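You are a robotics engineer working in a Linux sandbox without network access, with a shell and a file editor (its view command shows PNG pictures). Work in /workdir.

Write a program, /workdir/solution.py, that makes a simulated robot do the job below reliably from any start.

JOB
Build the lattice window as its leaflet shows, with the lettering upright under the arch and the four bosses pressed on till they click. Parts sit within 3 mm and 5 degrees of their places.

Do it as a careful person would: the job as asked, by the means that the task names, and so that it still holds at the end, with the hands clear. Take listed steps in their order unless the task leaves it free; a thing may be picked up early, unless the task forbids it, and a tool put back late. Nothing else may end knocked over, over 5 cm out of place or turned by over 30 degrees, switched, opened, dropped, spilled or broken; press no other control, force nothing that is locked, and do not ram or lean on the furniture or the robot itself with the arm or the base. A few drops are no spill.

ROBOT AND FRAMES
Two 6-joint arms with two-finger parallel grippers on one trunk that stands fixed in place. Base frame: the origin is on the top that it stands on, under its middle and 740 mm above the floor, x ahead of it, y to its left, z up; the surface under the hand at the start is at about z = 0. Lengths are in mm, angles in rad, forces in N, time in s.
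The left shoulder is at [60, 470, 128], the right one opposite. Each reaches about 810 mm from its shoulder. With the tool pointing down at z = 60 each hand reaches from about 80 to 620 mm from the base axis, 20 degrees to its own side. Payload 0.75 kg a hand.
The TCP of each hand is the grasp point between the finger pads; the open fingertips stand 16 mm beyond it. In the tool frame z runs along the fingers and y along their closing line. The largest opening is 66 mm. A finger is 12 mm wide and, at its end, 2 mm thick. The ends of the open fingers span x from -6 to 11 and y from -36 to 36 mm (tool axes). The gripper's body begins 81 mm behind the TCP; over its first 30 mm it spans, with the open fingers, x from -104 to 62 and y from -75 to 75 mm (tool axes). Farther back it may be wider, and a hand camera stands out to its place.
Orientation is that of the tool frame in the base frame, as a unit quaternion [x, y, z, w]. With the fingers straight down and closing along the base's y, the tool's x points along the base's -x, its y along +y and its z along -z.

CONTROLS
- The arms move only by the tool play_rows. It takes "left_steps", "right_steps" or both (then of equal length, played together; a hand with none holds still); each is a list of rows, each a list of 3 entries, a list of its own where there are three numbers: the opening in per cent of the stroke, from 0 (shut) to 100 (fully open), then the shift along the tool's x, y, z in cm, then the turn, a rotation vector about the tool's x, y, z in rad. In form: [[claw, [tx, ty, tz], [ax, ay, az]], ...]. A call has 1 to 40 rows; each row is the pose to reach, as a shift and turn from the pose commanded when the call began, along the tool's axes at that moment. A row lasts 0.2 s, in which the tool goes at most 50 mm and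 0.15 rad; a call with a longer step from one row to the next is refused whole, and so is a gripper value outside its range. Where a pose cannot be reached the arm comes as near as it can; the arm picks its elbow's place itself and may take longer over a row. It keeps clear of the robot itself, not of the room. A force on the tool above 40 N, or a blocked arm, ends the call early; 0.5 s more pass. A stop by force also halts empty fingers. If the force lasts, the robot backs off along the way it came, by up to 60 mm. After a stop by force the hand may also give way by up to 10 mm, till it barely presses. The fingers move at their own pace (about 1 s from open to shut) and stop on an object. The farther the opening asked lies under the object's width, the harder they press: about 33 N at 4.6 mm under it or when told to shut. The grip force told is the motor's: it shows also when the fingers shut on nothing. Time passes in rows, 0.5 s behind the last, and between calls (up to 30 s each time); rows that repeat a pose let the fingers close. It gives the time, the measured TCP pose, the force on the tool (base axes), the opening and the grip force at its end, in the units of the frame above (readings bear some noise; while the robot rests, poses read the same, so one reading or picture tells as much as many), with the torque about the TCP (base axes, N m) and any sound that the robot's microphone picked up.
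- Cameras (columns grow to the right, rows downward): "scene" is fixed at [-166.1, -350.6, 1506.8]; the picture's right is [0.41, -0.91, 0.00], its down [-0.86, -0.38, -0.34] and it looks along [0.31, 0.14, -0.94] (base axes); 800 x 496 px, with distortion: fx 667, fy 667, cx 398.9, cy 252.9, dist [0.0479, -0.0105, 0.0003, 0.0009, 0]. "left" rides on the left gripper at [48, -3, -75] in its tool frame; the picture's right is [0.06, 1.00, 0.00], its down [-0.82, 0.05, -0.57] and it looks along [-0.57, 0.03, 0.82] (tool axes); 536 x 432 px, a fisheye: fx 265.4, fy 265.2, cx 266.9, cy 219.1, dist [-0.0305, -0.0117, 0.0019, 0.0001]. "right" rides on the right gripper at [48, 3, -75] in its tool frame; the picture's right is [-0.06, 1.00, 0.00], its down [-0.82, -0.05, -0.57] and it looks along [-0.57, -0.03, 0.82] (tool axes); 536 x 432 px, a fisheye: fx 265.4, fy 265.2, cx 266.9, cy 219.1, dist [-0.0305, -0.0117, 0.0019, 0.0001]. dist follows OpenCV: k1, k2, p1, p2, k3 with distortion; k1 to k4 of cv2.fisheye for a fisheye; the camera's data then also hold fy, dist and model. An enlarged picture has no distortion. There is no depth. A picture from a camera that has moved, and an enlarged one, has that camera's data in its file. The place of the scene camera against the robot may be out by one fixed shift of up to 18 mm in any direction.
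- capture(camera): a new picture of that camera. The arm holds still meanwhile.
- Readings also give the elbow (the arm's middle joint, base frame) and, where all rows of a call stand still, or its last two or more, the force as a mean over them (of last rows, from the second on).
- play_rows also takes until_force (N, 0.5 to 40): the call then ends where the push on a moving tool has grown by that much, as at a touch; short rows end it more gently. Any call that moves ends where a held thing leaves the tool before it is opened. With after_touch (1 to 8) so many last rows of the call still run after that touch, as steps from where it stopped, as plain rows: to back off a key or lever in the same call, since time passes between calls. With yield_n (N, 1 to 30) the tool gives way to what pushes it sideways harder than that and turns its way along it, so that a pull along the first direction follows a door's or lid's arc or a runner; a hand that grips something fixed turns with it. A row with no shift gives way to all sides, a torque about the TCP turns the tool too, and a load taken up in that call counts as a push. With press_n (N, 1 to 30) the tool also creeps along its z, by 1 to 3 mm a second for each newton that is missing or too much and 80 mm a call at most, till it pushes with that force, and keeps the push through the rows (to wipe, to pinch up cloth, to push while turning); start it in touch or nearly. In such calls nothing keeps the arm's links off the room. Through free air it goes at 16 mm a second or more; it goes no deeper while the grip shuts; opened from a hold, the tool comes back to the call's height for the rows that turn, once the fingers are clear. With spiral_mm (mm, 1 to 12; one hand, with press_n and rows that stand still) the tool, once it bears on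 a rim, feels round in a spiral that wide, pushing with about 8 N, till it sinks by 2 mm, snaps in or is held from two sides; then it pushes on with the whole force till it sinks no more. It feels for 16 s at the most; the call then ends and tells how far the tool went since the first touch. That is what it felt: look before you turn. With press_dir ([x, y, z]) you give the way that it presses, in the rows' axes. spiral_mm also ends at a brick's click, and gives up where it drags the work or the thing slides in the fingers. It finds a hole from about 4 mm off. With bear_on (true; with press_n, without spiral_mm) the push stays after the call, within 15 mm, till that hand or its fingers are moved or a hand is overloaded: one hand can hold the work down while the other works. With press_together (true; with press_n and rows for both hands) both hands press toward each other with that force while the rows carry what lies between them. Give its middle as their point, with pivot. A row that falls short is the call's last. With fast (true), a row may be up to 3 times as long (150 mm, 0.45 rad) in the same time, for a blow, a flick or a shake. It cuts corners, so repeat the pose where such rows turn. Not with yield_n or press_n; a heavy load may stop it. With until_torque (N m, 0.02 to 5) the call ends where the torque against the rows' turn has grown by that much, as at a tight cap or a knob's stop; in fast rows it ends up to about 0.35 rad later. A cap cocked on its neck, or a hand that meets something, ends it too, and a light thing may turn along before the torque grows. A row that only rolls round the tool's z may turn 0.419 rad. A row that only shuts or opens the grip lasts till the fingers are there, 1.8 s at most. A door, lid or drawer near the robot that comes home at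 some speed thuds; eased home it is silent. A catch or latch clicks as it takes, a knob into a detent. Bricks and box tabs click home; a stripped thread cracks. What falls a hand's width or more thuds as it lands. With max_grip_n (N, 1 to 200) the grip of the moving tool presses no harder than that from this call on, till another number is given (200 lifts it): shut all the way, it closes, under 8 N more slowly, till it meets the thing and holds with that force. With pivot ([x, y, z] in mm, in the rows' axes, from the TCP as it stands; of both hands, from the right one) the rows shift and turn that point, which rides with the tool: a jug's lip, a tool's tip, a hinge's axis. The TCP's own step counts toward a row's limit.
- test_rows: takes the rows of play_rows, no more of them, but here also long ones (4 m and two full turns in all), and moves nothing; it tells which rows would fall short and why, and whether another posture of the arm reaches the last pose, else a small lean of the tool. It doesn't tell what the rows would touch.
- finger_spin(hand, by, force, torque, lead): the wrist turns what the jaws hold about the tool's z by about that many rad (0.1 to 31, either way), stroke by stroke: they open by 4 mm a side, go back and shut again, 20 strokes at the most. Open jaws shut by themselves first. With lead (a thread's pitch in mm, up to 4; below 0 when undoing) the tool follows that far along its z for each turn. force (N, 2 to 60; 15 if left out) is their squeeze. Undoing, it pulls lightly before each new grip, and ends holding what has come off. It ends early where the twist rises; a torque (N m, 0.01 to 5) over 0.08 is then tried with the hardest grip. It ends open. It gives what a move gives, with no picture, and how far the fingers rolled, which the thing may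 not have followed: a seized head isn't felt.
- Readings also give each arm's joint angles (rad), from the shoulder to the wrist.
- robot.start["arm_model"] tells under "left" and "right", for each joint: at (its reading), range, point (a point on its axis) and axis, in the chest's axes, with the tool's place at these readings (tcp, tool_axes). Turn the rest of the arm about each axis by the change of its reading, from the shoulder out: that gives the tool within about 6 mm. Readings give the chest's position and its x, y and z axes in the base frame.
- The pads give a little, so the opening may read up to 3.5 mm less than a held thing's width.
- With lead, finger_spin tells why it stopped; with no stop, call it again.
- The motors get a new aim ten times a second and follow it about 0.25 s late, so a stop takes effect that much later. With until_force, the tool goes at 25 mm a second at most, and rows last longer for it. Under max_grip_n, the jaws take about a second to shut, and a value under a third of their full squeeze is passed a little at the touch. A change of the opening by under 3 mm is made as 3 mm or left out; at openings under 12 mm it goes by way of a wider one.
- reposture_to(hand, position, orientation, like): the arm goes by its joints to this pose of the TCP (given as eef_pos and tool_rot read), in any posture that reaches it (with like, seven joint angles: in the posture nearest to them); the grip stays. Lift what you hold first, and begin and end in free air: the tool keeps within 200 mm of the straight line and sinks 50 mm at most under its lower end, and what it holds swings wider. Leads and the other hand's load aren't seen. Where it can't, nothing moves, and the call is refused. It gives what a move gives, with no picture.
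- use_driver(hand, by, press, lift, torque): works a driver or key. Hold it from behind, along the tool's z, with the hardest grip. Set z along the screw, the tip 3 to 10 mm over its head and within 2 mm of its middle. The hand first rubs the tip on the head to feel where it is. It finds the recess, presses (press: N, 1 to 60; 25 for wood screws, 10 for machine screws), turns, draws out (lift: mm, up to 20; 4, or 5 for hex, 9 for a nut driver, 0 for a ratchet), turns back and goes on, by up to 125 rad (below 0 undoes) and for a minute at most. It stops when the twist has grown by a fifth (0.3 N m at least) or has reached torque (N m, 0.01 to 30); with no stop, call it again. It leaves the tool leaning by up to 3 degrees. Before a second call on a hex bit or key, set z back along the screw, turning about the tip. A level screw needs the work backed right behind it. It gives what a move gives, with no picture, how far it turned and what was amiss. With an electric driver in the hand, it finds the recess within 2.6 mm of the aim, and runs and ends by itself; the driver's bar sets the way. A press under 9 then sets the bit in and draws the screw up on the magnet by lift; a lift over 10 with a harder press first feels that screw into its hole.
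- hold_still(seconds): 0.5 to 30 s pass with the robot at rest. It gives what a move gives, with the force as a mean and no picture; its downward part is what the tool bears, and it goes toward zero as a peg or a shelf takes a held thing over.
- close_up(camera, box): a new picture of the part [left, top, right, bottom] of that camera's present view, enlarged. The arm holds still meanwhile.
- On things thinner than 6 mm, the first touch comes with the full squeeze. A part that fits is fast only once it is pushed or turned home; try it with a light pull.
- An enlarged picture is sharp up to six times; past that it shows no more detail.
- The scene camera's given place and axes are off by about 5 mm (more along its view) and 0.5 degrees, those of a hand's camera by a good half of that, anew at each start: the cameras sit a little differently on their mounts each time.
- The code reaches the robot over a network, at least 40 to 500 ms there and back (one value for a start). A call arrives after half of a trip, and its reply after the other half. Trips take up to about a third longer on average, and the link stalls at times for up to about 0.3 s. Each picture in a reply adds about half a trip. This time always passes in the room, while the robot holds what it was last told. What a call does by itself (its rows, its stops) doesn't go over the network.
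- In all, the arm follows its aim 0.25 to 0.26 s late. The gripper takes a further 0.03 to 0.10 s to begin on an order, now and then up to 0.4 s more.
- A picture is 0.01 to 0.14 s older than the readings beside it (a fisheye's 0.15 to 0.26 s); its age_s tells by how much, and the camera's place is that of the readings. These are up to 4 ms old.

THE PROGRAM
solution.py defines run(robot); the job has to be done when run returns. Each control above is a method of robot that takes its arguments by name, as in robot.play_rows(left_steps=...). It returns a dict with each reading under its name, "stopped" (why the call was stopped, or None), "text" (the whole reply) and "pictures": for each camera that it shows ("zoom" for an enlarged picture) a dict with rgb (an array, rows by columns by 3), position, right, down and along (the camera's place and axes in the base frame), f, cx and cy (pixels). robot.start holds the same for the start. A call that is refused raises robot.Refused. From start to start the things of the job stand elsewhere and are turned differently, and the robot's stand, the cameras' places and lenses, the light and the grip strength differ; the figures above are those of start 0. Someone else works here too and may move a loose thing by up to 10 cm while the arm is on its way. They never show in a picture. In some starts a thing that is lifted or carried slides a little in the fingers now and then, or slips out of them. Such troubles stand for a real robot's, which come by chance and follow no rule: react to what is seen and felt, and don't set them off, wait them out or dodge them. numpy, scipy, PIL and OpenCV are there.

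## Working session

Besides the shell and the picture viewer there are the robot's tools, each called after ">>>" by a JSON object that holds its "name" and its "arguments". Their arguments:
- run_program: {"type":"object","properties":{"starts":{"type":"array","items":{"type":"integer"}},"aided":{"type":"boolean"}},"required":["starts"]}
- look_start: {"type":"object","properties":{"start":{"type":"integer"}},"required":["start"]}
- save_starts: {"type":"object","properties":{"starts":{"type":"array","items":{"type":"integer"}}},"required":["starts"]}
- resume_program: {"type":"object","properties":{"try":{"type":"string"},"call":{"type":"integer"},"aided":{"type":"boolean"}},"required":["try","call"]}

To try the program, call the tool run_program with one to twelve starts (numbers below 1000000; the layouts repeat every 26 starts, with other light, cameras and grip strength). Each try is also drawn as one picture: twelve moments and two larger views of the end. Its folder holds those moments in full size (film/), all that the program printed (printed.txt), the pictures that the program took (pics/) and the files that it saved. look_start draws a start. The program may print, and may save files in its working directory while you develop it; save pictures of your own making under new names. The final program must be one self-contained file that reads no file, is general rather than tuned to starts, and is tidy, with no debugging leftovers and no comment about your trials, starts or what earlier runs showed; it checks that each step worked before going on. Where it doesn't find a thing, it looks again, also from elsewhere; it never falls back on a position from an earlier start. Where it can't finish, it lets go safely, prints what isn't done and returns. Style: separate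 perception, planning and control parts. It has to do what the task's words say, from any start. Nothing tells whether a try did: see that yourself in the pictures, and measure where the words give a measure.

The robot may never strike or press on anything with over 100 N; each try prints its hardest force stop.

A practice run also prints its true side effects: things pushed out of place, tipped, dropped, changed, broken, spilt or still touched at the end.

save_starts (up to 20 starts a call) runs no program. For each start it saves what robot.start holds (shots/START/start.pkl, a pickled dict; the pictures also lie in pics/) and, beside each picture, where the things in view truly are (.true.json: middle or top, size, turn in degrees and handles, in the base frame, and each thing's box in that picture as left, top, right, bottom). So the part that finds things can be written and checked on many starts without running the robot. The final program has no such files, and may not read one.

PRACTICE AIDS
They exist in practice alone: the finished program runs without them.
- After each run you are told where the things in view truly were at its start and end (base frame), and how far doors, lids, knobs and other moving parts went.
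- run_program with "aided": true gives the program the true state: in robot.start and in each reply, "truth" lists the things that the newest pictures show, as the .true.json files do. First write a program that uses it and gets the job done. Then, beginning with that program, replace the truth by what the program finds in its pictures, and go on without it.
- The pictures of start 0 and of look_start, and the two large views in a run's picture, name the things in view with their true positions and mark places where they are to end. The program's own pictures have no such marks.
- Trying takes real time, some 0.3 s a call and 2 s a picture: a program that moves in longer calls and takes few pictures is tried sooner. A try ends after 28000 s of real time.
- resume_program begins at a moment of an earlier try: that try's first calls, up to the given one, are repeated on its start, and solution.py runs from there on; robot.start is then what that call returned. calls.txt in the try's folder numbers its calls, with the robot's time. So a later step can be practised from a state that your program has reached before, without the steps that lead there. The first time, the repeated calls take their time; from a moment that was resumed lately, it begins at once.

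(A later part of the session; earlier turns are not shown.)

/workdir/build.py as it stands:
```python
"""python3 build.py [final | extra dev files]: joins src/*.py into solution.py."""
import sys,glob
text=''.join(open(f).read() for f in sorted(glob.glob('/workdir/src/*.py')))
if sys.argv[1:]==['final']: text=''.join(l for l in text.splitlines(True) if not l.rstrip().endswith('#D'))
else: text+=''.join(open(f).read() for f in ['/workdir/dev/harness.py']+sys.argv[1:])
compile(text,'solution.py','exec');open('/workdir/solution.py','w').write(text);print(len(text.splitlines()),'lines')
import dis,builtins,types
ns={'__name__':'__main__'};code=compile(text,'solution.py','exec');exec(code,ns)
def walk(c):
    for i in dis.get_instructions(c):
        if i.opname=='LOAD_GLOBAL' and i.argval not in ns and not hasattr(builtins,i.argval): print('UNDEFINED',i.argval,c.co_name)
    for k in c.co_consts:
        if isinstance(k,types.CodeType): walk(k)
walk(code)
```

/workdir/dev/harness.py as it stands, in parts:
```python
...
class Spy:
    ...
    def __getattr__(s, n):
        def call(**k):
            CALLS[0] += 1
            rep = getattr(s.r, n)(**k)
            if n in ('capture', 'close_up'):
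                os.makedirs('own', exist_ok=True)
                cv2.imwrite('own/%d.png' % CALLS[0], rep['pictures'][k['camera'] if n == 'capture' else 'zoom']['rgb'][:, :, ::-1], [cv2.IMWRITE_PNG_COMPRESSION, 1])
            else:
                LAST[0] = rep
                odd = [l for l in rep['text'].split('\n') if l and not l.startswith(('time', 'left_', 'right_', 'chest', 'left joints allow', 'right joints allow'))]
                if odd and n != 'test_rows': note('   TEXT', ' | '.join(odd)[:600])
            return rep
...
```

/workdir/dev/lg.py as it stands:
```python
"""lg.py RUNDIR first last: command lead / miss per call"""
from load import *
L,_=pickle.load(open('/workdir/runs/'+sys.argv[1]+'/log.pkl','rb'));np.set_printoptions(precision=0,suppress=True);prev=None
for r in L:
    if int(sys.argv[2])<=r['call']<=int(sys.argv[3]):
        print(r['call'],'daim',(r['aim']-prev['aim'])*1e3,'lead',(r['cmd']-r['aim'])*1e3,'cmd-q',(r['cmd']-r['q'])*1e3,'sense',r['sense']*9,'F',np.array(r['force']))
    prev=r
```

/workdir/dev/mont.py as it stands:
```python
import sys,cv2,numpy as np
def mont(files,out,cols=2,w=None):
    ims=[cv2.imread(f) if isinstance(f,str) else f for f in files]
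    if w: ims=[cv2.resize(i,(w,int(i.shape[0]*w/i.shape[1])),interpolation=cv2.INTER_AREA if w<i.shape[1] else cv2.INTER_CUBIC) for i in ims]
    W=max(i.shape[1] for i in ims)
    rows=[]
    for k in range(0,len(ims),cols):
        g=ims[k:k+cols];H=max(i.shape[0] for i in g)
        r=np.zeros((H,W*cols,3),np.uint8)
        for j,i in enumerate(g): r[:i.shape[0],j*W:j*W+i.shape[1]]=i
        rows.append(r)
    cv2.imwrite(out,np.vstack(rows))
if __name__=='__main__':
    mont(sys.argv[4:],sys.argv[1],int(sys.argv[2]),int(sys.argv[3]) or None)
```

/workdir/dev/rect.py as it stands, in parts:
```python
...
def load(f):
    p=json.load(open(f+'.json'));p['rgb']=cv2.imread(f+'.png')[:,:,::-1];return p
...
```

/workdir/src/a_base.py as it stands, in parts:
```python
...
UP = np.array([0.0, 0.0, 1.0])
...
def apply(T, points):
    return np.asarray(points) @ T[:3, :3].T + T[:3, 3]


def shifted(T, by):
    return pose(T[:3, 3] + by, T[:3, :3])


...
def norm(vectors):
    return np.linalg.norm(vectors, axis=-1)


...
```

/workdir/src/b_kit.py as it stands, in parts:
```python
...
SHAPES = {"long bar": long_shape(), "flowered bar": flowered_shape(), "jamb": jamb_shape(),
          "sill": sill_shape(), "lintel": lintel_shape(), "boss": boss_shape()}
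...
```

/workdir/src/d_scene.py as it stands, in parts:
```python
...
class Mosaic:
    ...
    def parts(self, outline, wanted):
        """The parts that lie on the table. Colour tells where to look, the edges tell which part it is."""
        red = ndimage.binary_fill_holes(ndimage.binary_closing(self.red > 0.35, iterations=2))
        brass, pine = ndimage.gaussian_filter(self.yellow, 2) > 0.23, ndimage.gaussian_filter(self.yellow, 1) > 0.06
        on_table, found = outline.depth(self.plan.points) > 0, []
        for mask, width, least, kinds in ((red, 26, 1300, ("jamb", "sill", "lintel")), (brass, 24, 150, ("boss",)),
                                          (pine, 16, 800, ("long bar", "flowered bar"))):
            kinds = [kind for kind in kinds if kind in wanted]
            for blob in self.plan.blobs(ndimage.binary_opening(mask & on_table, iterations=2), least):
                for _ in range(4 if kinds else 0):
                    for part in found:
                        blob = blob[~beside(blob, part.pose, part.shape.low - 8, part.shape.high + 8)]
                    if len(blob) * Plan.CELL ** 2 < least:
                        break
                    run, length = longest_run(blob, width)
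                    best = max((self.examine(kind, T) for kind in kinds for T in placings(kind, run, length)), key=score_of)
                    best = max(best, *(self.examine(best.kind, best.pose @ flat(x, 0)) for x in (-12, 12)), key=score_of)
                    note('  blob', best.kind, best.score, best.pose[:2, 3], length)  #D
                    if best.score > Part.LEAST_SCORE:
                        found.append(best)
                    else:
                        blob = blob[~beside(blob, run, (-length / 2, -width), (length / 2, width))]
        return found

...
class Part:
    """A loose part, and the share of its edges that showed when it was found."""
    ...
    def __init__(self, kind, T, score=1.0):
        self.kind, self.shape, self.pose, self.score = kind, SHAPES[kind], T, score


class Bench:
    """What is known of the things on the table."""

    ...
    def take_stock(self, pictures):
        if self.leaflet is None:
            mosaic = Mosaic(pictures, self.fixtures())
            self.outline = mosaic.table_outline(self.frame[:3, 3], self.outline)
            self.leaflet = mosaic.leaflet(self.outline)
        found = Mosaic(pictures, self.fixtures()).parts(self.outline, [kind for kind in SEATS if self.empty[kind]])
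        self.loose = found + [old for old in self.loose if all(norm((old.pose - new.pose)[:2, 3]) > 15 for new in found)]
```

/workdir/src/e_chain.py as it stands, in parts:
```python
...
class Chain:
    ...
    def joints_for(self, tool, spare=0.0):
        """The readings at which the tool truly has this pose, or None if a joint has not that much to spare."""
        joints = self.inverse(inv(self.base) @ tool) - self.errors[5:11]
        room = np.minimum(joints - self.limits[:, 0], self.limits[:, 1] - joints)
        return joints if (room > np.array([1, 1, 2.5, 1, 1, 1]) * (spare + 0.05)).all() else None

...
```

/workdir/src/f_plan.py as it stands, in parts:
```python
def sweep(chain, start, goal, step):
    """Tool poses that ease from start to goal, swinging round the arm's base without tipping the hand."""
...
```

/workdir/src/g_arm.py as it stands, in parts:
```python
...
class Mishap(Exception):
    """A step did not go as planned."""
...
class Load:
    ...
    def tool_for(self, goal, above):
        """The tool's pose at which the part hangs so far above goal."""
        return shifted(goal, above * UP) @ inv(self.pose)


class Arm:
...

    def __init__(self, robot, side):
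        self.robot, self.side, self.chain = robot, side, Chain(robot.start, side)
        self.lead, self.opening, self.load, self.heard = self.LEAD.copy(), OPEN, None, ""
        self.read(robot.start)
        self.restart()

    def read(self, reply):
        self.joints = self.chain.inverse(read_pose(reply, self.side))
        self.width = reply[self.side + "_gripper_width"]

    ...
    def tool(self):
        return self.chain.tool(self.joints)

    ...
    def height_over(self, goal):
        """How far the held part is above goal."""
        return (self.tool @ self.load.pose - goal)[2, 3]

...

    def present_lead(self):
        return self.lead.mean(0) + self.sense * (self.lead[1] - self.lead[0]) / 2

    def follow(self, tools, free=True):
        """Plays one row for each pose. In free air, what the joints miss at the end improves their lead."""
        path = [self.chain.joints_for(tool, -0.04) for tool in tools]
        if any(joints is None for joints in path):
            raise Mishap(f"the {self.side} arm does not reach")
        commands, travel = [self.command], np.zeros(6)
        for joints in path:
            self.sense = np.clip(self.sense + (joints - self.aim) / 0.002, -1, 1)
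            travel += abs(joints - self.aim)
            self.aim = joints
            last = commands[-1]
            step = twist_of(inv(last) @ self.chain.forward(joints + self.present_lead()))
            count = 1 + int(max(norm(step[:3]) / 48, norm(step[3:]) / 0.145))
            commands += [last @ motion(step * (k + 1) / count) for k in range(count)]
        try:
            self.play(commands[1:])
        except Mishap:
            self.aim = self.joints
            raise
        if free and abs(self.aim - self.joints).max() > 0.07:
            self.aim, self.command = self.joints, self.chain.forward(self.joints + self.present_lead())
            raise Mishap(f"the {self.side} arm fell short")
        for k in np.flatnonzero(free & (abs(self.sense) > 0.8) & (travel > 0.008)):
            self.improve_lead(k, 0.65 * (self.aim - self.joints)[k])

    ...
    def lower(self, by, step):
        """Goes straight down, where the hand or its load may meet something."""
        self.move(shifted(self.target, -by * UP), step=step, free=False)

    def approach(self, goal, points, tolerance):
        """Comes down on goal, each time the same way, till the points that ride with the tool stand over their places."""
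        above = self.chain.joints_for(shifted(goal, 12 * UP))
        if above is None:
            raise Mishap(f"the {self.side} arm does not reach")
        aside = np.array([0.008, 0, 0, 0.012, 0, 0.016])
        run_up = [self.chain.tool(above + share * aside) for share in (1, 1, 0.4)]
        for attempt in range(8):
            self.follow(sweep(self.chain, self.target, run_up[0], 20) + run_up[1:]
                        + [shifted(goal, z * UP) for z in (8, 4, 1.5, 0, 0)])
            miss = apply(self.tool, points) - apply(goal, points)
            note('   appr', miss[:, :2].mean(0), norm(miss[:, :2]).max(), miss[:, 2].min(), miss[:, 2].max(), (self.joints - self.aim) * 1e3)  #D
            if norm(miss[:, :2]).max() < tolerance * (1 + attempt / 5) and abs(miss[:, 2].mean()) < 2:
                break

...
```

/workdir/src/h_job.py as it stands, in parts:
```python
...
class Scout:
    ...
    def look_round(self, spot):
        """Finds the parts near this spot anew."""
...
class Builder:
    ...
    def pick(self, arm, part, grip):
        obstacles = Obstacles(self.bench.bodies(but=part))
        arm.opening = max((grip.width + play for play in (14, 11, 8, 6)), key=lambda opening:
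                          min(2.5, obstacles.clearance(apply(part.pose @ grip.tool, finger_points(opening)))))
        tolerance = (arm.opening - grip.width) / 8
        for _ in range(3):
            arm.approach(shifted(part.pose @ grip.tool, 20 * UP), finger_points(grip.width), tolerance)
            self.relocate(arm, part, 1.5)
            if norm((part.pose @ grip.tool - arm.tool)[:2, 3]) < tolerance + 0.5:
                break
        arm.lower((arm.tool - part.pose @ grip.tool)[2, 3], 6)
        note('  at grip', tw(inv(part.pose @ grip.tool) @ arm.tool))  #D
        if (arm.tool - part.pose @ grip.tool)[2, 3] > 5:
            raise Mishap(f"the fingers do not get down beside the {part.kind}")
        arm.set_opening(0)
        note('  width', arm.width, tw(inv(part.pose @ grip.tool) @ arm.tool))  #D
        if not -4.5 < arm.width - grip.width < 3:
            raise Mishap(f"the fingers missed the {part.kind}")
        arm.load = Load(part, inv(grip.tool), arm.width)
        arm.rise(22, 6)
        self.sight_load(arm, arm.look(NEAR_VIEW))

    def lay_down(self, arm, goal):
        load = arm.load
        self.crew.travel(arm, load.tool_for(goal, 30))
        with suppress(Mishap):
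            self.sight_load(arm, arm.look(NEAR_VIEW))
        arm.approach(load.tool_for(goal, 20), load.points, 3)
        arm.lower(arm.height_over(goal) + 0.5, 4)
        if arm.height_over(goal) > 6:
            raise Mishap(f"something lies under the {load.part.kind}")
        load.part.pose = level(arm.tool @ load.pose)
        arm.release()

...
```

```bash
cd /workdir; python3 - <<'E'
p='/workdir/src/g_arm.py';s=open(p).read()
a=s.index('        above = self.chain.joints_for(shifted(goal, 12');b=s.index('            miss = apply(self.tool, points)')
s=s[:a]+'''        above, there, below = (self.joints_for(shifted(goal, z * UP)) for z in (12, 0, -8))
        way = np.where(below > there, 1, -1)
        way[1] = 1
        run_up = -way * np.maximum(abs(above - there), self.RUN_UP)
        tools = [self.chain.tool(there + share * run_up) for share in (1, 1, 0.65, 0.35, 0.12, 0, 0)]
        for attempt in range(8):
            self.follow(sweep(self.chain, self.target, tools[0], 20) + tools[1:])
'''+s[b:]
s=s.replace('''
    def __init__(self, robot, side):''','''    # How far each joint has to run for its friction to be the same each time.
    RUN_UP = np.array([9, 18, 18, 14, 16, 18]) / 1000

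    def __init__(self, robot, side):''')
s=s.replace('''        path = [self.chain.joints_for(tool, -0.04) for tool in tools]
        if any(joints is None for joints in path):
            raise Mishap(f"the {self.side} arm does not reach")
''','''        path = [self.joints_for(tool) for tool in tools]
''')
s=s.replace('''    def present_lead(self):''','''    def joints_for(self, tool):
        joints = self.chain.joints_for(tool, -0.04)
        if joints is None:
            raise Mishap(f"the {self.side} arm does not reach")
        return joints

    def present_lead(self):''')
open(p,'w').write(s)
p='/workdir/src/h_job.py';s=open(p).read()
s=s.replace('''        arm.lower((arm.tool - part.pose @ grip.tool)[2, 3], 6)
''','''        short = arm.lower_to((part.pose @ grip.tool)[2, 3], 6)
''')
s=s.replace("if (arm.tool - part.pose @ grip.tool)[2, 3] > 5:","if short > 4:")
s=s.replace('''        arm.lower(arm.height_over(goal) + 0.5, 4)
        if arm.height_over(goal) > 6:
''','''        if arm.lower_to(load.tool_for(goal, 0)[2, 3], 4) > 6:
''')
open(p,'w').write(s)
p='/workdir/src/g_arm.py';s=open(p).read()
s=s.replace('''    def approach(self''','''    def lower_to(self, z, step):
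        """Gives how far the tool stayed above this height."""
        self.lower(self.tool[2, 3] - z, step)
        for _ in range(2):
            if self.tool[2, 3] - z > 1.5:
                self.lower(min(self.tool[2, 3] - z, 3), step)
        return self.tool[2, 3] - z

    def approach(self''')
open(p,'w').write(s)
p='/workdir/src/d_scene.py';s=open(p).read()
s=s.replace("if best.score > Part.LEAST_SCORE:","if best.score > Part.LEAST_SCORE and not any(map(best.is_at, found)):")
s=s.replace("if all(norm((old.pose - new.pose)[:2, 3]) > 15 for new in found)]","if not any(map(old.is_at, found))]")
s=s.replace('''kind, SHAPES[kind], T, score
''','''kind, SHAPES[kind], T, score

    def is_at(self, other):
        return norm((self.pose - other.pose)[:2, 3]) < 11
''')
open(p,'w').write(s)
E
python3 build.py
```

```text
1784 lines
```

>>> {"name": "run_program", "arguments": {"starts": [26,31,32,50]}}

```text
start 26: the program ran to its end; ended at 1066 s after 450 calls; force stops 0; side effects: none; picture: runs/013_start26/film.png
truly, at the start (base frame, mm): long lattice bar middle [141.0, 124.0, 8.0], turned 99.0 degrees; long lattice bar middle [235.0, 265.0, 8.0], turned -63.0 degrees; long lattice bar middle [315.0, 143.0, 8.0], turned 90.0 degrees; flowered lattice bar middle [265.0, -320.0, 8.0], turned 12.0 degrees; flowered lattice bar middle [123.0, -134.0, 8.0], turned 155.0 degrees; flowered lattice bar middle [480.0, -147.0, 8.0], turned -107.0 degrees; flowered lattice bar middle [270.0, -408.0, 8.0], turned -2.0 degrees; window jamb middle [294.0, -473.0, 8.0], turned -6.0 degrees; window jamb middle [198.0, -631.0, 8.0], turned -63.0 degrees; window sill middle [383.0, 245.0, 8.0], turned 92.0 degrees; arched lintel middle [448.0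, 253.0, 8.0], turned -88.0 degrees; corner boss middle [552.0, -470.0, 8.0], turned 141.0 degrees; corner boss middle [349.0, -619.0, 8.0], turned -49.0 degrees; corner boss middle [390.0, -332.0, 8.0], turned -71.0 degrees; corner boss middle [456.0, -566.0, 8.0], turned -36.0 degrees
truly, at the end (base frame, mm): long lattice bar middle [168.0, 121.0, 6.0], turned 103.0 degrees; long lattice bar middle [282.0, -100.0, 14.0], turned -90.0 degrees; long lattice bar middle [320.0, -101.0, 14.0], turned 90.0 degrees; flowered lattice bar middle [265.0, -320.0, 8.0], turned 12.0 degrees; flowered lattice bar middle [123.0, -134.0, 8.0], turned 155.0 degrees; flowered lattice bar middle [480.0, -147.0, 8.0], turned -107.0 degrees; flowered lattice bar middle [270.0, -408.0, 8.0], turned -2.0 degrees; window jamb middle [294.0, -473.0, 8.0], turned -6.0 degrees; window jamb middle [198.0, -631.0, 8.0], turned -63.0 degrees; window sill middle [383.0, 245.0, 8.0], turned 92.0 degrees; arched lintel middle [448.0, 253.0, 8.0], turned -88.0 degrees; corner boss middle [552.0, -470.0, 8.0], turned 141.0 degrees; corner boss middle [349.0, -619.0, 8.0], turned -49.0 degrees; corner boss middle [390.0, -332.0, 8.0], turned -71.0 degrees; corner boss middle [456.0, -566.0, 8.0], turned -36.0 degrees; window frame middle [320.0, -100.0, 24.0], turned -90.0 degrees
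Trying again, since the right arm was stopped: stopped in row 6 (right hand): the held thing left the tool; the commanded pose is now the measured one.
Trying again, since the long bar is not where it was.
Trying again, since the long bar is not where it was.
Trying again, since the long bar is not where it was.
Trying again, since the long bar is not where it was.
Trying again, since the long bar is not where it was.
Trying again, since the long bar is not where it was.
Trying again, since the long bar is not where it was.
Trying again, since the long bar is not where it was.
Trying again, since the long bar is not where it was.
Trying again, since the long bar is not where it was.
Trying again, since the long bar is not where it was.
The window is not finished, since too many tries with a long bar failed. Not in place: 1 x long bar, 4 x flowered bar, 2 x jamb, 1 x sill, 1 x lintel, 4 x boss.

start 31: the program ran to its end; ended at 1131 s after 640 calls; force stops 0; side effects: none; picture: runs/013_start31/film.png
truly, at the start (base frame, mm): long lattice bar middle [138.0, 104.0, 8.0], turned 76.0 degrees; long lattice bar middle [231.0, 525.0, 8.0], turned 117.0 degrees; long lattice bar middle [311.0, 366.0, 8.0], turned 86.0 degrees; flowered lattice bar middle [300.0, -88.0, 8.0], turned -7.0 degrees; flowered lattice bar middle [302.0, -182.0, 8.0], turned 166.0 degrees; flowered lattice bar middle [74.0, -64.0, 8.0], turned -87.0 degrees; flowered lattice bar middle [415.0, -126.0, 8.0], turned 95.0 degrees; window jamb middle [291.0, -257.0, 8.0], turned 3.0 degrees; window jamb middle [219.0, -365.0, 8.0], turned -17.0 degrees; window sill middle [378.0, 410.0, 8.0], turned -90.0 degrees; arched lintel middle [439.0, 444.0, 8.0], turned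 -88.0 degrees; corner boss middle [475.0, 80.0, 8.0], turned -148.0 degrees; corner boss middle [374.0, -406.0, 8.0], turned -64.0 degrees; corner boss middle [458.0, -55.0, 8.0], turned 97.0 degrees; corner boss middle [602.0, -222.0, 8.0], turned -56.0 degrees; window frame middle [320.0, 100.0, 24.0], turned -90.0 degrees
truly, at the end (base frame, mm): long lattice bar middle [320.0, 99.0, 14.0], turned 90.0 degrees; long lattice bar middle [358.0, 99.0, 14.0], turned 90.0 degrees; long lattice bar middle [282.0, 99.0, 14.0], turned 90.0 degrees; flowered lattice bar middle [320.0, 118.0, 14.0], turned 0.0 degrees; flowered lattice bar middle [320.0, 42.0, 14.0], turned 180.0 degrees; flowered lattice bar middle [320.0, 156.0, 14.0], turned 0.0 degrees; flowered lattice bar middle [320.0, 80.0, 14.0], turned -180.0 degrees; window jamb middle [320.0, -4.0, 30.0], turned 0.0 degrees; window jamb middle [319.0, 202.0, 30.0], turned -180.0 degrees; window sill middle [236.0, 99.0, 30.0], turned -90.0 degrees; arched lintel middle [416.0, 100.0, 30.0], turned -90.0 degrees; corner boss middle [403.0, 202.0, 47.0], turned -23.0 degrees; corner boss middle [236.0, -4.0, 47.0], turned -10.0 degrees; corner boss middle [404.0, -4.0, 47.0], turned 87.0 degrees; corner boss middle [235.0, 202.0, 47.0], turned 67.0 degrees; window frame middle [320.0, 99.0, 24.0], turned -90.0 degrees
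The window is built.

start 32: the program ran to its end; ended at 1357 s after 749 calls; force stops 0; side effects: none; picture: runs/013_start32/film.png
truly, at the start (base frame, mm): long lattice bar middle [238.0, 395.0, 8.0], turned -91.0 degrees; long lattice bar middle [289.0, 371.0, 8.0], turned 77.0 degrees; long lattice bar middle [124.0, 269.0, 8.0], turned 46.0 degrees; flowered lattice bar middle [316.0, -50.0, 8.0], turned -3.0 degrees; flowered lattice bar middle [226.0, -105.0, 8.0], turned 14.0 degrees; flowered lattice bar middle [292.0, -279.0, 8.0], turned -175.0 degrees; flowered lattice bar middle [302.0, -448.0, 8.0], turned -28.0 degrees; window jamb middle [482.0, -398.0, 8.0], turned -94.0 degrees; window jamb middle [299.0, -342.0, 8.0], turned 8.0 degrees; window sill middle [390.0, 441.0, 8.0], turned -84.0 degrees; arched lintel middle [539.0, 449.0, 8.0], turned -114.0 degrees; corner boss middle [477.0, -190.0, 8.0], turned 104.0 degrees; corner boss middle [539.0, -197.0, 8.0], turned -74.0 degrees; corner boss middle [424.0, -94.0, 8.0], turned -135.0 degrees; window frame middle [320.0, 100.0, 24.0], turned -90.0 degrees; window leaflet middle [626.0, 58.0, 133.0], turned -87.0 degrees
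truly, at the end (base frame, mm): long lattice bar middle [359.0, 99.0, 14.0], turned -90.0 degrees; long lattice bar middle [283.0, 99.0, 14.0], turned 90.0 degrees; long lattice bar middle [321.0, 99.0, 14.0], turned 90.0 degrees; flowered lattice bar middle [321.0, 156.0, 14.0], turned -180.0 degrees; flowered lattice bar middle [321.0, 80.0, 14.0], turned -180.0 degrees; flowered lattice bar middle [321.0, 118.0, 14.0], turned 0.0 degrees; flowered lattice bar middle [321.0, 42.0, 14.0], turned 180.0 degrees; window jamb middle [321.0, 202.0, 30.0], turned 0.0 degrees; window jamb middle [321.0, -4.0, 30.0], turned 0.0 degrees; window sill middle [237.0, 98.0, 30.0], turned -90.0 degrees; arched lintel middle [417.0, 99.0, 30.0], turned -90.0 degrees; corner boss middle [405.0, 202.0, 47.0], turned -158.0 degrees; corner boss middle [404.0, -4.0, 47.0], turned 67.0 degrees; corner boss middle [237.0, 202.0, 47.0], turned -44.0 degrees; corner boss middle [236.0, -4.0, 47.0], turned -114.0 degrees; window frame middle [321.0, 99.0, 24.0], turned -90.0 degrees
Trying again, since the left arm was stopped: stopped in row 5 (left hand): the held thing left the tool; the commanded pose is now the measured one.
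The window is built.

start 50: the program ran to its end; ended at 1172 s after 680 calls; force stops 1, the hardest at 52 N; side effects: none; picture: runs/013_start50/film.png
truly, at the start (base frame, mm): long lattice bar middle [223.0, 385.0, 8.0], turned -91.0 degrees; long lattice bar middle [60.0, 193.0, 8.0], turned -34.0 degrees; long lattice bar middle [288.0, 412.0, 8.0], turned 90.0 degrees; flowered lattice bar middle [255.0, -140.0, 8.0], turned 0.0 degrees; flowered lattice bar middle [403.0, -5.0, 8.0], turned 84.0 degrees; flowered lattice bar middle [297.0, -276.0, 8.0], turned -9.0 degrees; flowered lattice bar middle [492.0, -272.0, 8.0], turned -35.0 degrees; window jamb middle [167.0, -333.0, 8.0], turned 6.0 degrees; window jamb middle [273.0, -489.0, 8.0], turned 39.0 degrees; window sill middle [369.0, 395.0, 8.0], turned 79.0 degrees; arched lintel middle [489.0, 437.0, 8.0], turned 93.0 degrees; corner boss middle [388.0, -151.0, 8.0], turned 1.0 degrees; corner boss middle [325.0, -192.0, 8.0], turned -123.0 degrees; corner boss middle [327.0, -101.0, 8.0], turned -9.0 degrees; corner boss middle [141.0, -164.0, 8.0], turned 6.0 degrees; window frame middle [270.0, 50.0, 24.0], turned -90.0 degrees
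truly, at the end (base frame, mm): long lattice bar middle [309.0, 49.0, 14.0], turned -90.0 degrees; long lattice bar middle [233.0, 49.0, 14.0], turned -90.0 degrees; long lattice bar middle [271.0, 49.0, 14.0], turned 90.0 degrees; flowered lattice bar middle [271.0, -8.0, 14.0], turned 0.0 degrees; flowered lattice bar middle [271.0, 106.0, 14.0], turned 0.0 degrees; flowered lattice bar middle [270.0, 31.0, 14.0], turned 0.0 degrees; flowered lattice bar middle [270.0, 69.0, 14.0], turned -180.0 degrees; window jamb middle [271.0, 152.0, 30.0], turned -180.0 degrees; window jamb middle [271.0, -54.0, 30.0], turned 0.0 degrees; window sill middle [187.0, 48.0, 30.0], turned -90.0 degrees; arched lintel middle [367.0, 49.0, 30.0], turned -90.0 degrees; corner boss middle [354.0, 152.0, 47.0], turned -24.0 degrees; corner boss middle [187.0, -54.0, 47.0], turned -108.0 degrees; corner boss middle [355.0, -54.0, 47.0], turned -22.0 degrees; corner boss middle [187.0, 152.0, 48.0], turned 34.0 degrees
The window is built.
```

```bash
cd /workdir; python3 dev/st.py 013 w
```

```text
26 appr 22 lo!128 lo!151 lo1 lo!201 lo!220 lo1 lo!264 lo!277 lo!292 lo!308 lo!324 lo!341 lo!357 lo>!438
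31 appr 122 lo lo3 lo1 lo1 fl2 fl1 fl1 fl> fl1 ja1 ja> ja1 si si1 li1 bo1 bo1 bo1 bo> bo1
32 appr 173 lo1 lo1 lo2 fl1 fl1 fl> fl!274 fl1 fl> fl1 ja1 ja> ja1 si si1 bo> li1 bo1 bo1 bo1 bo> bo2
50 appr 149 lo1 lo2 lo1 fl1 fl1 fl3 fl1 ja1 ja> ja1 si1 bo> li1 bo1 bo1 bo2 bo> bo1
hover sd [0.36 0.42 4.63 2.53 2.32 2.21] mean [-0.04 -0.09 18.45 -0.34 -0.07 -0.13] 56
grip mean [-0.11  0.17  0.14] sd [0.82 0.67 0.83] max [2.2 2.1 2.2]
long 11 score>= 0.8 z -0.3 2.3 pitch 27.1 xy 1.4
flowered 12 score>= 0.7 z 0.2 1.5 pitch 16.9 xy 1.5
jamb 6 score>= 0.81 z -0.6 0.8 pitch 7.7 xy 1.0
sill 3 score>= 0.81 z 0.6 1.4 pitch 19.8 xy 0.9
lintel 3 score>= 0.77 z -0.2 0.6 pitch 4.9 xy 1.0
boss 12 score>= 0.62 z -3.2 1.2 pitch 17.3 xy 0.7
_start31 106   held 0.66 0.70 183.20 [ 0.5 -0. 1. 0. 54.7 -2.6]
_start31 116   held 0.74 0.73 178.05 [-1.1 -0.1 -0.5 0.9 60.6 -2. ]
_start31 458   held 0.85 0.85 749.30 [ -4.5 -0.2 -3.4 -12.4 2.4 3.7]
_start31 586   held 0.76 0.84 35.00 [ -0.8 0.9 4.3 -13.3 -29. 0. ]
_start50 442   held 0.81 0.85 52.00 [ -0. 0.3 2.1 -205.2 -198.2 -0. ]
_start50 593   held 0.67 0.73 38.00 [ 2.1 0.9 1.8 43.9 -96.9 -0.1]
```

```bash
cd /workdir; awk '$1>=119 && $1<=152' runs/013_start26/notes.txt | grep -v "blob [fjsb]\|blob li" | cut -c1-150; echo; awk '$1>=266 && $1<=276' runs/013_start32/notes.txt | cut -c1-150; echo; awk '$1>=578' runs/013_start50/notes.txt | grep -v appr| cut -c1-190
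```

```text
119    appr [0.5 0. ] 0.56 -1.09 -0.83 [ 0.3 5.5 -7.2 -3.1 7.3 3.7]
120   part 0.64 227.75 [ 0.2 -0.2 -0.2 -0.1 -3.3 -1. ]
122   at grip [ 0.1 0.1 0. 0.4 6.2 -4.5]
123   width 11.00 [ 0. 0.4 0.4 -2.8 5.9 -8.7]
126   held 0.66 0.66 191.75 [ 0.3 -0. 0.6 0.3 -12.2 -8.1]
128    TEXT stopped in row 6 (right hand): the held thing left the tool; the commanded pose is now the measured one
128 MISHAP the right arm was stopped: stopped in row 6 (right hand): the held thing left the tool; the commanded pose is now the measured one
145   blob long bar 0.53 [154.2 110.6] 202.76
145   blob long bar 0.71 [306. 126.6] 204.00
145   blob long bar 0.81 [229.8 252.3] 205.16
146 CHECKPOINT t 346.40 cpu 78.86
146 MOVE long bar right 1.28 seat 2 from [154.2 110.6] to [ 337.6 -116.8] grip -38.00 0.15
151   part 0.34 248.00 [ 0.2 -0.6 -4.1 -0.2 -0.5 -5.1]
151 MISHAP the long bar is not where it was

268   at grip [-0.1 0.8 -0. -7.1 0.7 -2.4]
269   width 11.10 [-0. 0.1 0.2 -4.2 0.6 -1. ]
272   held 0.64 0.63 170.00 [-0.2 -0.1 0.6 3. 0.1 6.7]
274    TEXT stopped in row 5 (left hand): the held thing left the tool; the commanded pose is now the measured one
274 MISHAP the left arm was stopped: stopped in row 5 (left hand): the held thing left the tool; the commanded pose is now the measured one

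579   held 0.75 0.77 41.00 [ 0.4 0. 0.2 4.1 -6.1 -0.2]
582   held 0.72 0.73 37.00 [ 0.6 0.4 0.8 -6.2 17.5 -0.2]
585   frame 0.59 271.83 [-0.3 0.4 -0.3 0.9 5.1 0.4]
586   held 0.70 0.70 40.00 [ 0.2 -0.1 0.3 -0.1 3.1 -0.1]
587   hover [-0.1 0.2 11.9 3.1 -1.5 -2.7]
588   peck [-1.1 -1.4 6.9 -6.8 6.6 6.2]
592   frame 0.57 273.44 [ 0. 0.4 0.2 0.6 4.4 -0. ]
593   held 0.67 0.73 38.00 [ 2.1 0.9 1.8 43.9 -96.9 -0.1]
595   hover [-0. -0.2 12.5 -1.3 1.8 3.4]
596   peck [-0.5 -0.4 5.5 0.4 6.5 -0.1]
597   down [-2.2 -0.9 3.4 -4.1 17.6 -3.3]
605   press [-0.2 1. 3.7] [-0.3, 2.2, 10.2]
606   press [-0.1 0.1 3.5] [-4.5, 5.4, 14.8]
607   press [ 0.7 -0.9 3.6] [-4.4, 10.5, 24.5]
608   press [ 0.8 -1.3 3.7] [-6.8, 15.4, 33.5]
609    TEXT stops so far: 1, the hardest at 52 N | stopped in row 2 (left hand): the force on the tool passed its limit at 52 N (the readings are from after the stop); the commanded pose is 
610    TEXT stops so far: 1, the hardest at 52 N
611    TEXT stops so far: 1, the hardest at 52 N
612   frame 0.58 636.77 [ 1.4 0.5 0.1 -1.2 3.7 0.5]
612  SEATED 0.72 83.00 [-0.1 -0.4 1.2 -1.3 11.4 0. ]
613    TEXT stops so far: 1, the hardest at 52 N
613 CHECKPOINT t 1064.10 cpu 108.43
613 MOVE boss right 5.23 seat None from [ 392.4 -166. ] to [133.7 -16.1] grip 0.00 0.00
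614    TEXT stops so far: 1, the hardest at 52 N
615    TEXT stops so far: 1, the hardest at 52 N
616   part 0.67 83.00 [ 0.3 -0.8 -1.6 0.4 -0.9 0. ]
617    TEXT stops so far: 1, the hardest at 52 N
618    TEXT stops so far: 1, the hardest at 52 N
619   part 0.65 83.00 [-0.7 0. 0.2 0.1 -0.8 -0. ]
620    TEXT stops so far: 1, the hardest at 52 N
620   at grip [-2.2 -0.6 -0.3 0. -6.7 4.6]
621    TEXT stops so far: 1, the hardest at 52 N
621   width 21.30 [-1.8 -0.9 0.1 -0.8 -2.3 4.6]
622    TEXT stops so far: 1, the hardest at 52 N
623   held 0.67 0.65 51.00 [-1.3 0. -1. 4.4 -6.9 0. ]
625    TEXT stops so far: 1, the hardest at 52 N
626   held 0.83 0.83 49.00 [-0.3 -0.2 1.4 -0.4 -1.7 0. ]
628    TEXT stops so far: 1, the hardest at 52 N
630    TEXT stops so far: 1, the hardest at 52 N
632    TEXT stops so far: 1, the hardest at 52 N
633    TEXT stops so far: 1, the hardest at 52 N
635    TEXT stops so far: 1, the hardest at 52 N
636    TEXT stops so far: 1, the hardest at 52 N
636 CHECKPOINT t 1106.20 cpu 115.26
636 MOVE boss left 0.14 seat 1 from [134.1 -16.9] to [358.9 138.4] grip 0.00 0.00
638    TEXT stops so far: 1, the hardest at 52 N
640    TEXT stops so far: 1, the hardest at 52 N
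641   part 0.75 83.00 [ 0.6 0.6 0.8 0.2 0.7 -0. ]
643    TEXT stops so far: 1, the hardest at 52 N
645    TEXT stops so far: 1, the hardest at 52 N
646   part 0.68 83.00 [-0.2 -0.4 0.1 -0.7 0.6 0. ]
648    TEXT stops so far: 1, the hardest at 52 N
648   at grip [ 0.9 1.3 -0.3 -6. 0.6 -8.7]
649    TEXT stops so far: 1, the hardest at 52 N
649   width 21.10 [ 0.5 1.2 0.2 -5.8 -2.1 -7.2]
651    TEXT stops so far: 1, the hardest at 52 N
652   held 0.80 0.79 44.00 [-0.6 -0.4 0.8 -5. 12.7 -0. ]
654    TEXT stops so far: 1, the hardest at 52 N
655   held 0.71 0.71 43.00 [-0.1 0. -0.7 -0.3 -1.7 -0. ]
656    TEXT stops so far: 1, the hardest at 52 N
657   frame 0.70 252.18 [ 1.4 0.9 -0.6 -0.2 4.8 0.2]
658   held 0.77 0.77 45.00 [-0.2 -0.2 -0.3 0.1 -1.4 0. ]
659    TEXT stops so far: 1, the hardest at 52 N
660    TEXT stops so far: 1, the hardest at 52 N
661    TEXT stops so far: 1, the hardest at 52 N
661   hover [-0. 0.1 12.2 -1.7 -2. -2. ]
662    TEXT stops so far: 1, the hardest at 52 N
662   peck [ 0.1 -0.6 2.7 -0.8 0.9 -2.1]
663    TEXT stops so far: 1, the hardest at 52 N
663   down [-0.2 -1. 1. -1.9 5.2 -0. ]
664    TEXT stops so far: 1, the hardest at 52 N
665    TEXT stops so far: 1, the hardest at 52 N
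666    TEXT stops so far: 1, the hardest at 52 N
667    TEXT stops so far: 1, the hardest at 52 N
668    TEXT stops so far: 1, the hardest at 52 N
669    TEXT stops so far: 1, the hardest at 52 N
670    TEXT stops so far: 1, the hardest at 52 N
671    TEXT stops so far: 1, the hardest at 52 N
671   press [ 0.3 -0.3 3.5] [1.6, -2.3, 5.6]
672    TEXT stops so far: 1, the hardest at 52 N
672   press [ 0.6 -0.6 0.8] [1.9, -1.5, 6.2]
673    TEXT stops so far: 1, the hardest at 52 N
673   press [ 0.9 -0.9 0.6] [4.1, -6.2, 16.5]
674    TEXT stops so far: 1, the hardest at 52 N
674   press [ 0.8 -0.8 0.4] [4.5, -5.5, 18.4]
675    TEXT heard: snap | stops so far: 1, the hardest at 52 N
675   press [ 0.5 -0.7 -0.5] [1.8, -3.2, 21.9]
676    TEXT stops so far: 1, the hardest at 52 N
677    TEXT stops so far: 1, the hardest at 52 N
678   frame 0.66 473.75 [ 1. 0.9 0.5 -1.6 3.9 0.3]
678  SEATED 0.73 83.00 [ 0.2 -0.5 0. -0.2 15.5 0. ]
679    TEXT stops so far: 1, the hardest at 52 N
680    TEXT stops so far: 1, the hardest at 52 N
```

```bash
cd /workdir; sed -i "s/'left joints allow', 'right joints allow'))/'left joints allow', 'right joints allow', 'stops so far'))/" dev/harness.py; cat > dev/v1.py <<'E'
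from load import *
for d,c in (('012_start26',350),('012_start26',469),('013_start26',128),('013_start32',274)):
    L,_=pickle.load(open('/workdir/runs/'+d+'/log.pkl','rb'))
    for r in L:
        if c-6<=r['call']<=c and r['width']<30: print(d,r['call'],'t',r['t'],'n',r['n'],'tool',r['tool'][:3,3],'w',r['width'])
mont([cv2.imread(f'/workdir/runs/{d}/own/{c}.png') for d,c in (('012_start26',351),('012_start26',470),('013_start26',129),('013_start32',275),('013_start26',151),('013_start50',612))],'/workdir/dev/a.jpg',3,536)
E
python3 dev/v1.py
```

```text
012_start26 346 t 739.2 n 10 tool [ 260.03 -422.56   40.93] w 25.6
012_start26 348 t 741.7 n 7 tool [ 259.27 -424.19   21.53] w 25.6
012_start26 349 t 743.2 n 2 tool [ 259.38 -424.     21.33] w 11.0
012_start26 350 t 745.7 n 7 tool [ 261.66 -422.48   47.94] w 0.0
012_start26 468 t 981.1 n 2 tool [ 156.44 -644.96   19.98] w 25.5
012_start26 469 t 983.5 n 7 tool [ 154.96 -642.86   45.34] w 0.0
013_start26 122 t 304.8 n 7 tool [135.24  78.71  21.33] w 26.0
013_start26 123 t 306.1 n 2 tool [134.93  78.83  20.94] w 11.0
013_start26 125 t 308.4 n 7 tool [134.81  78.44  34.65] w 11.0
013_start26 128 t 311.4 n 21 tool [164.35  60.35  85.14] w 0.0
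013_start32 268 t 514.0 n 2 tool [140.64 -38.28  20.51] w 25.9
013_start32 269 t 515.2 n 2 tool [139.93 -38.21  20.33] w 11.1
013_start32 271 t 517.4 n 7 tool [139.77 -38.23  34.1 ] w 11.1
013_start32 274 t 519.8 n 25 tool [146.08 -37.01  82.25] w 0.0
```

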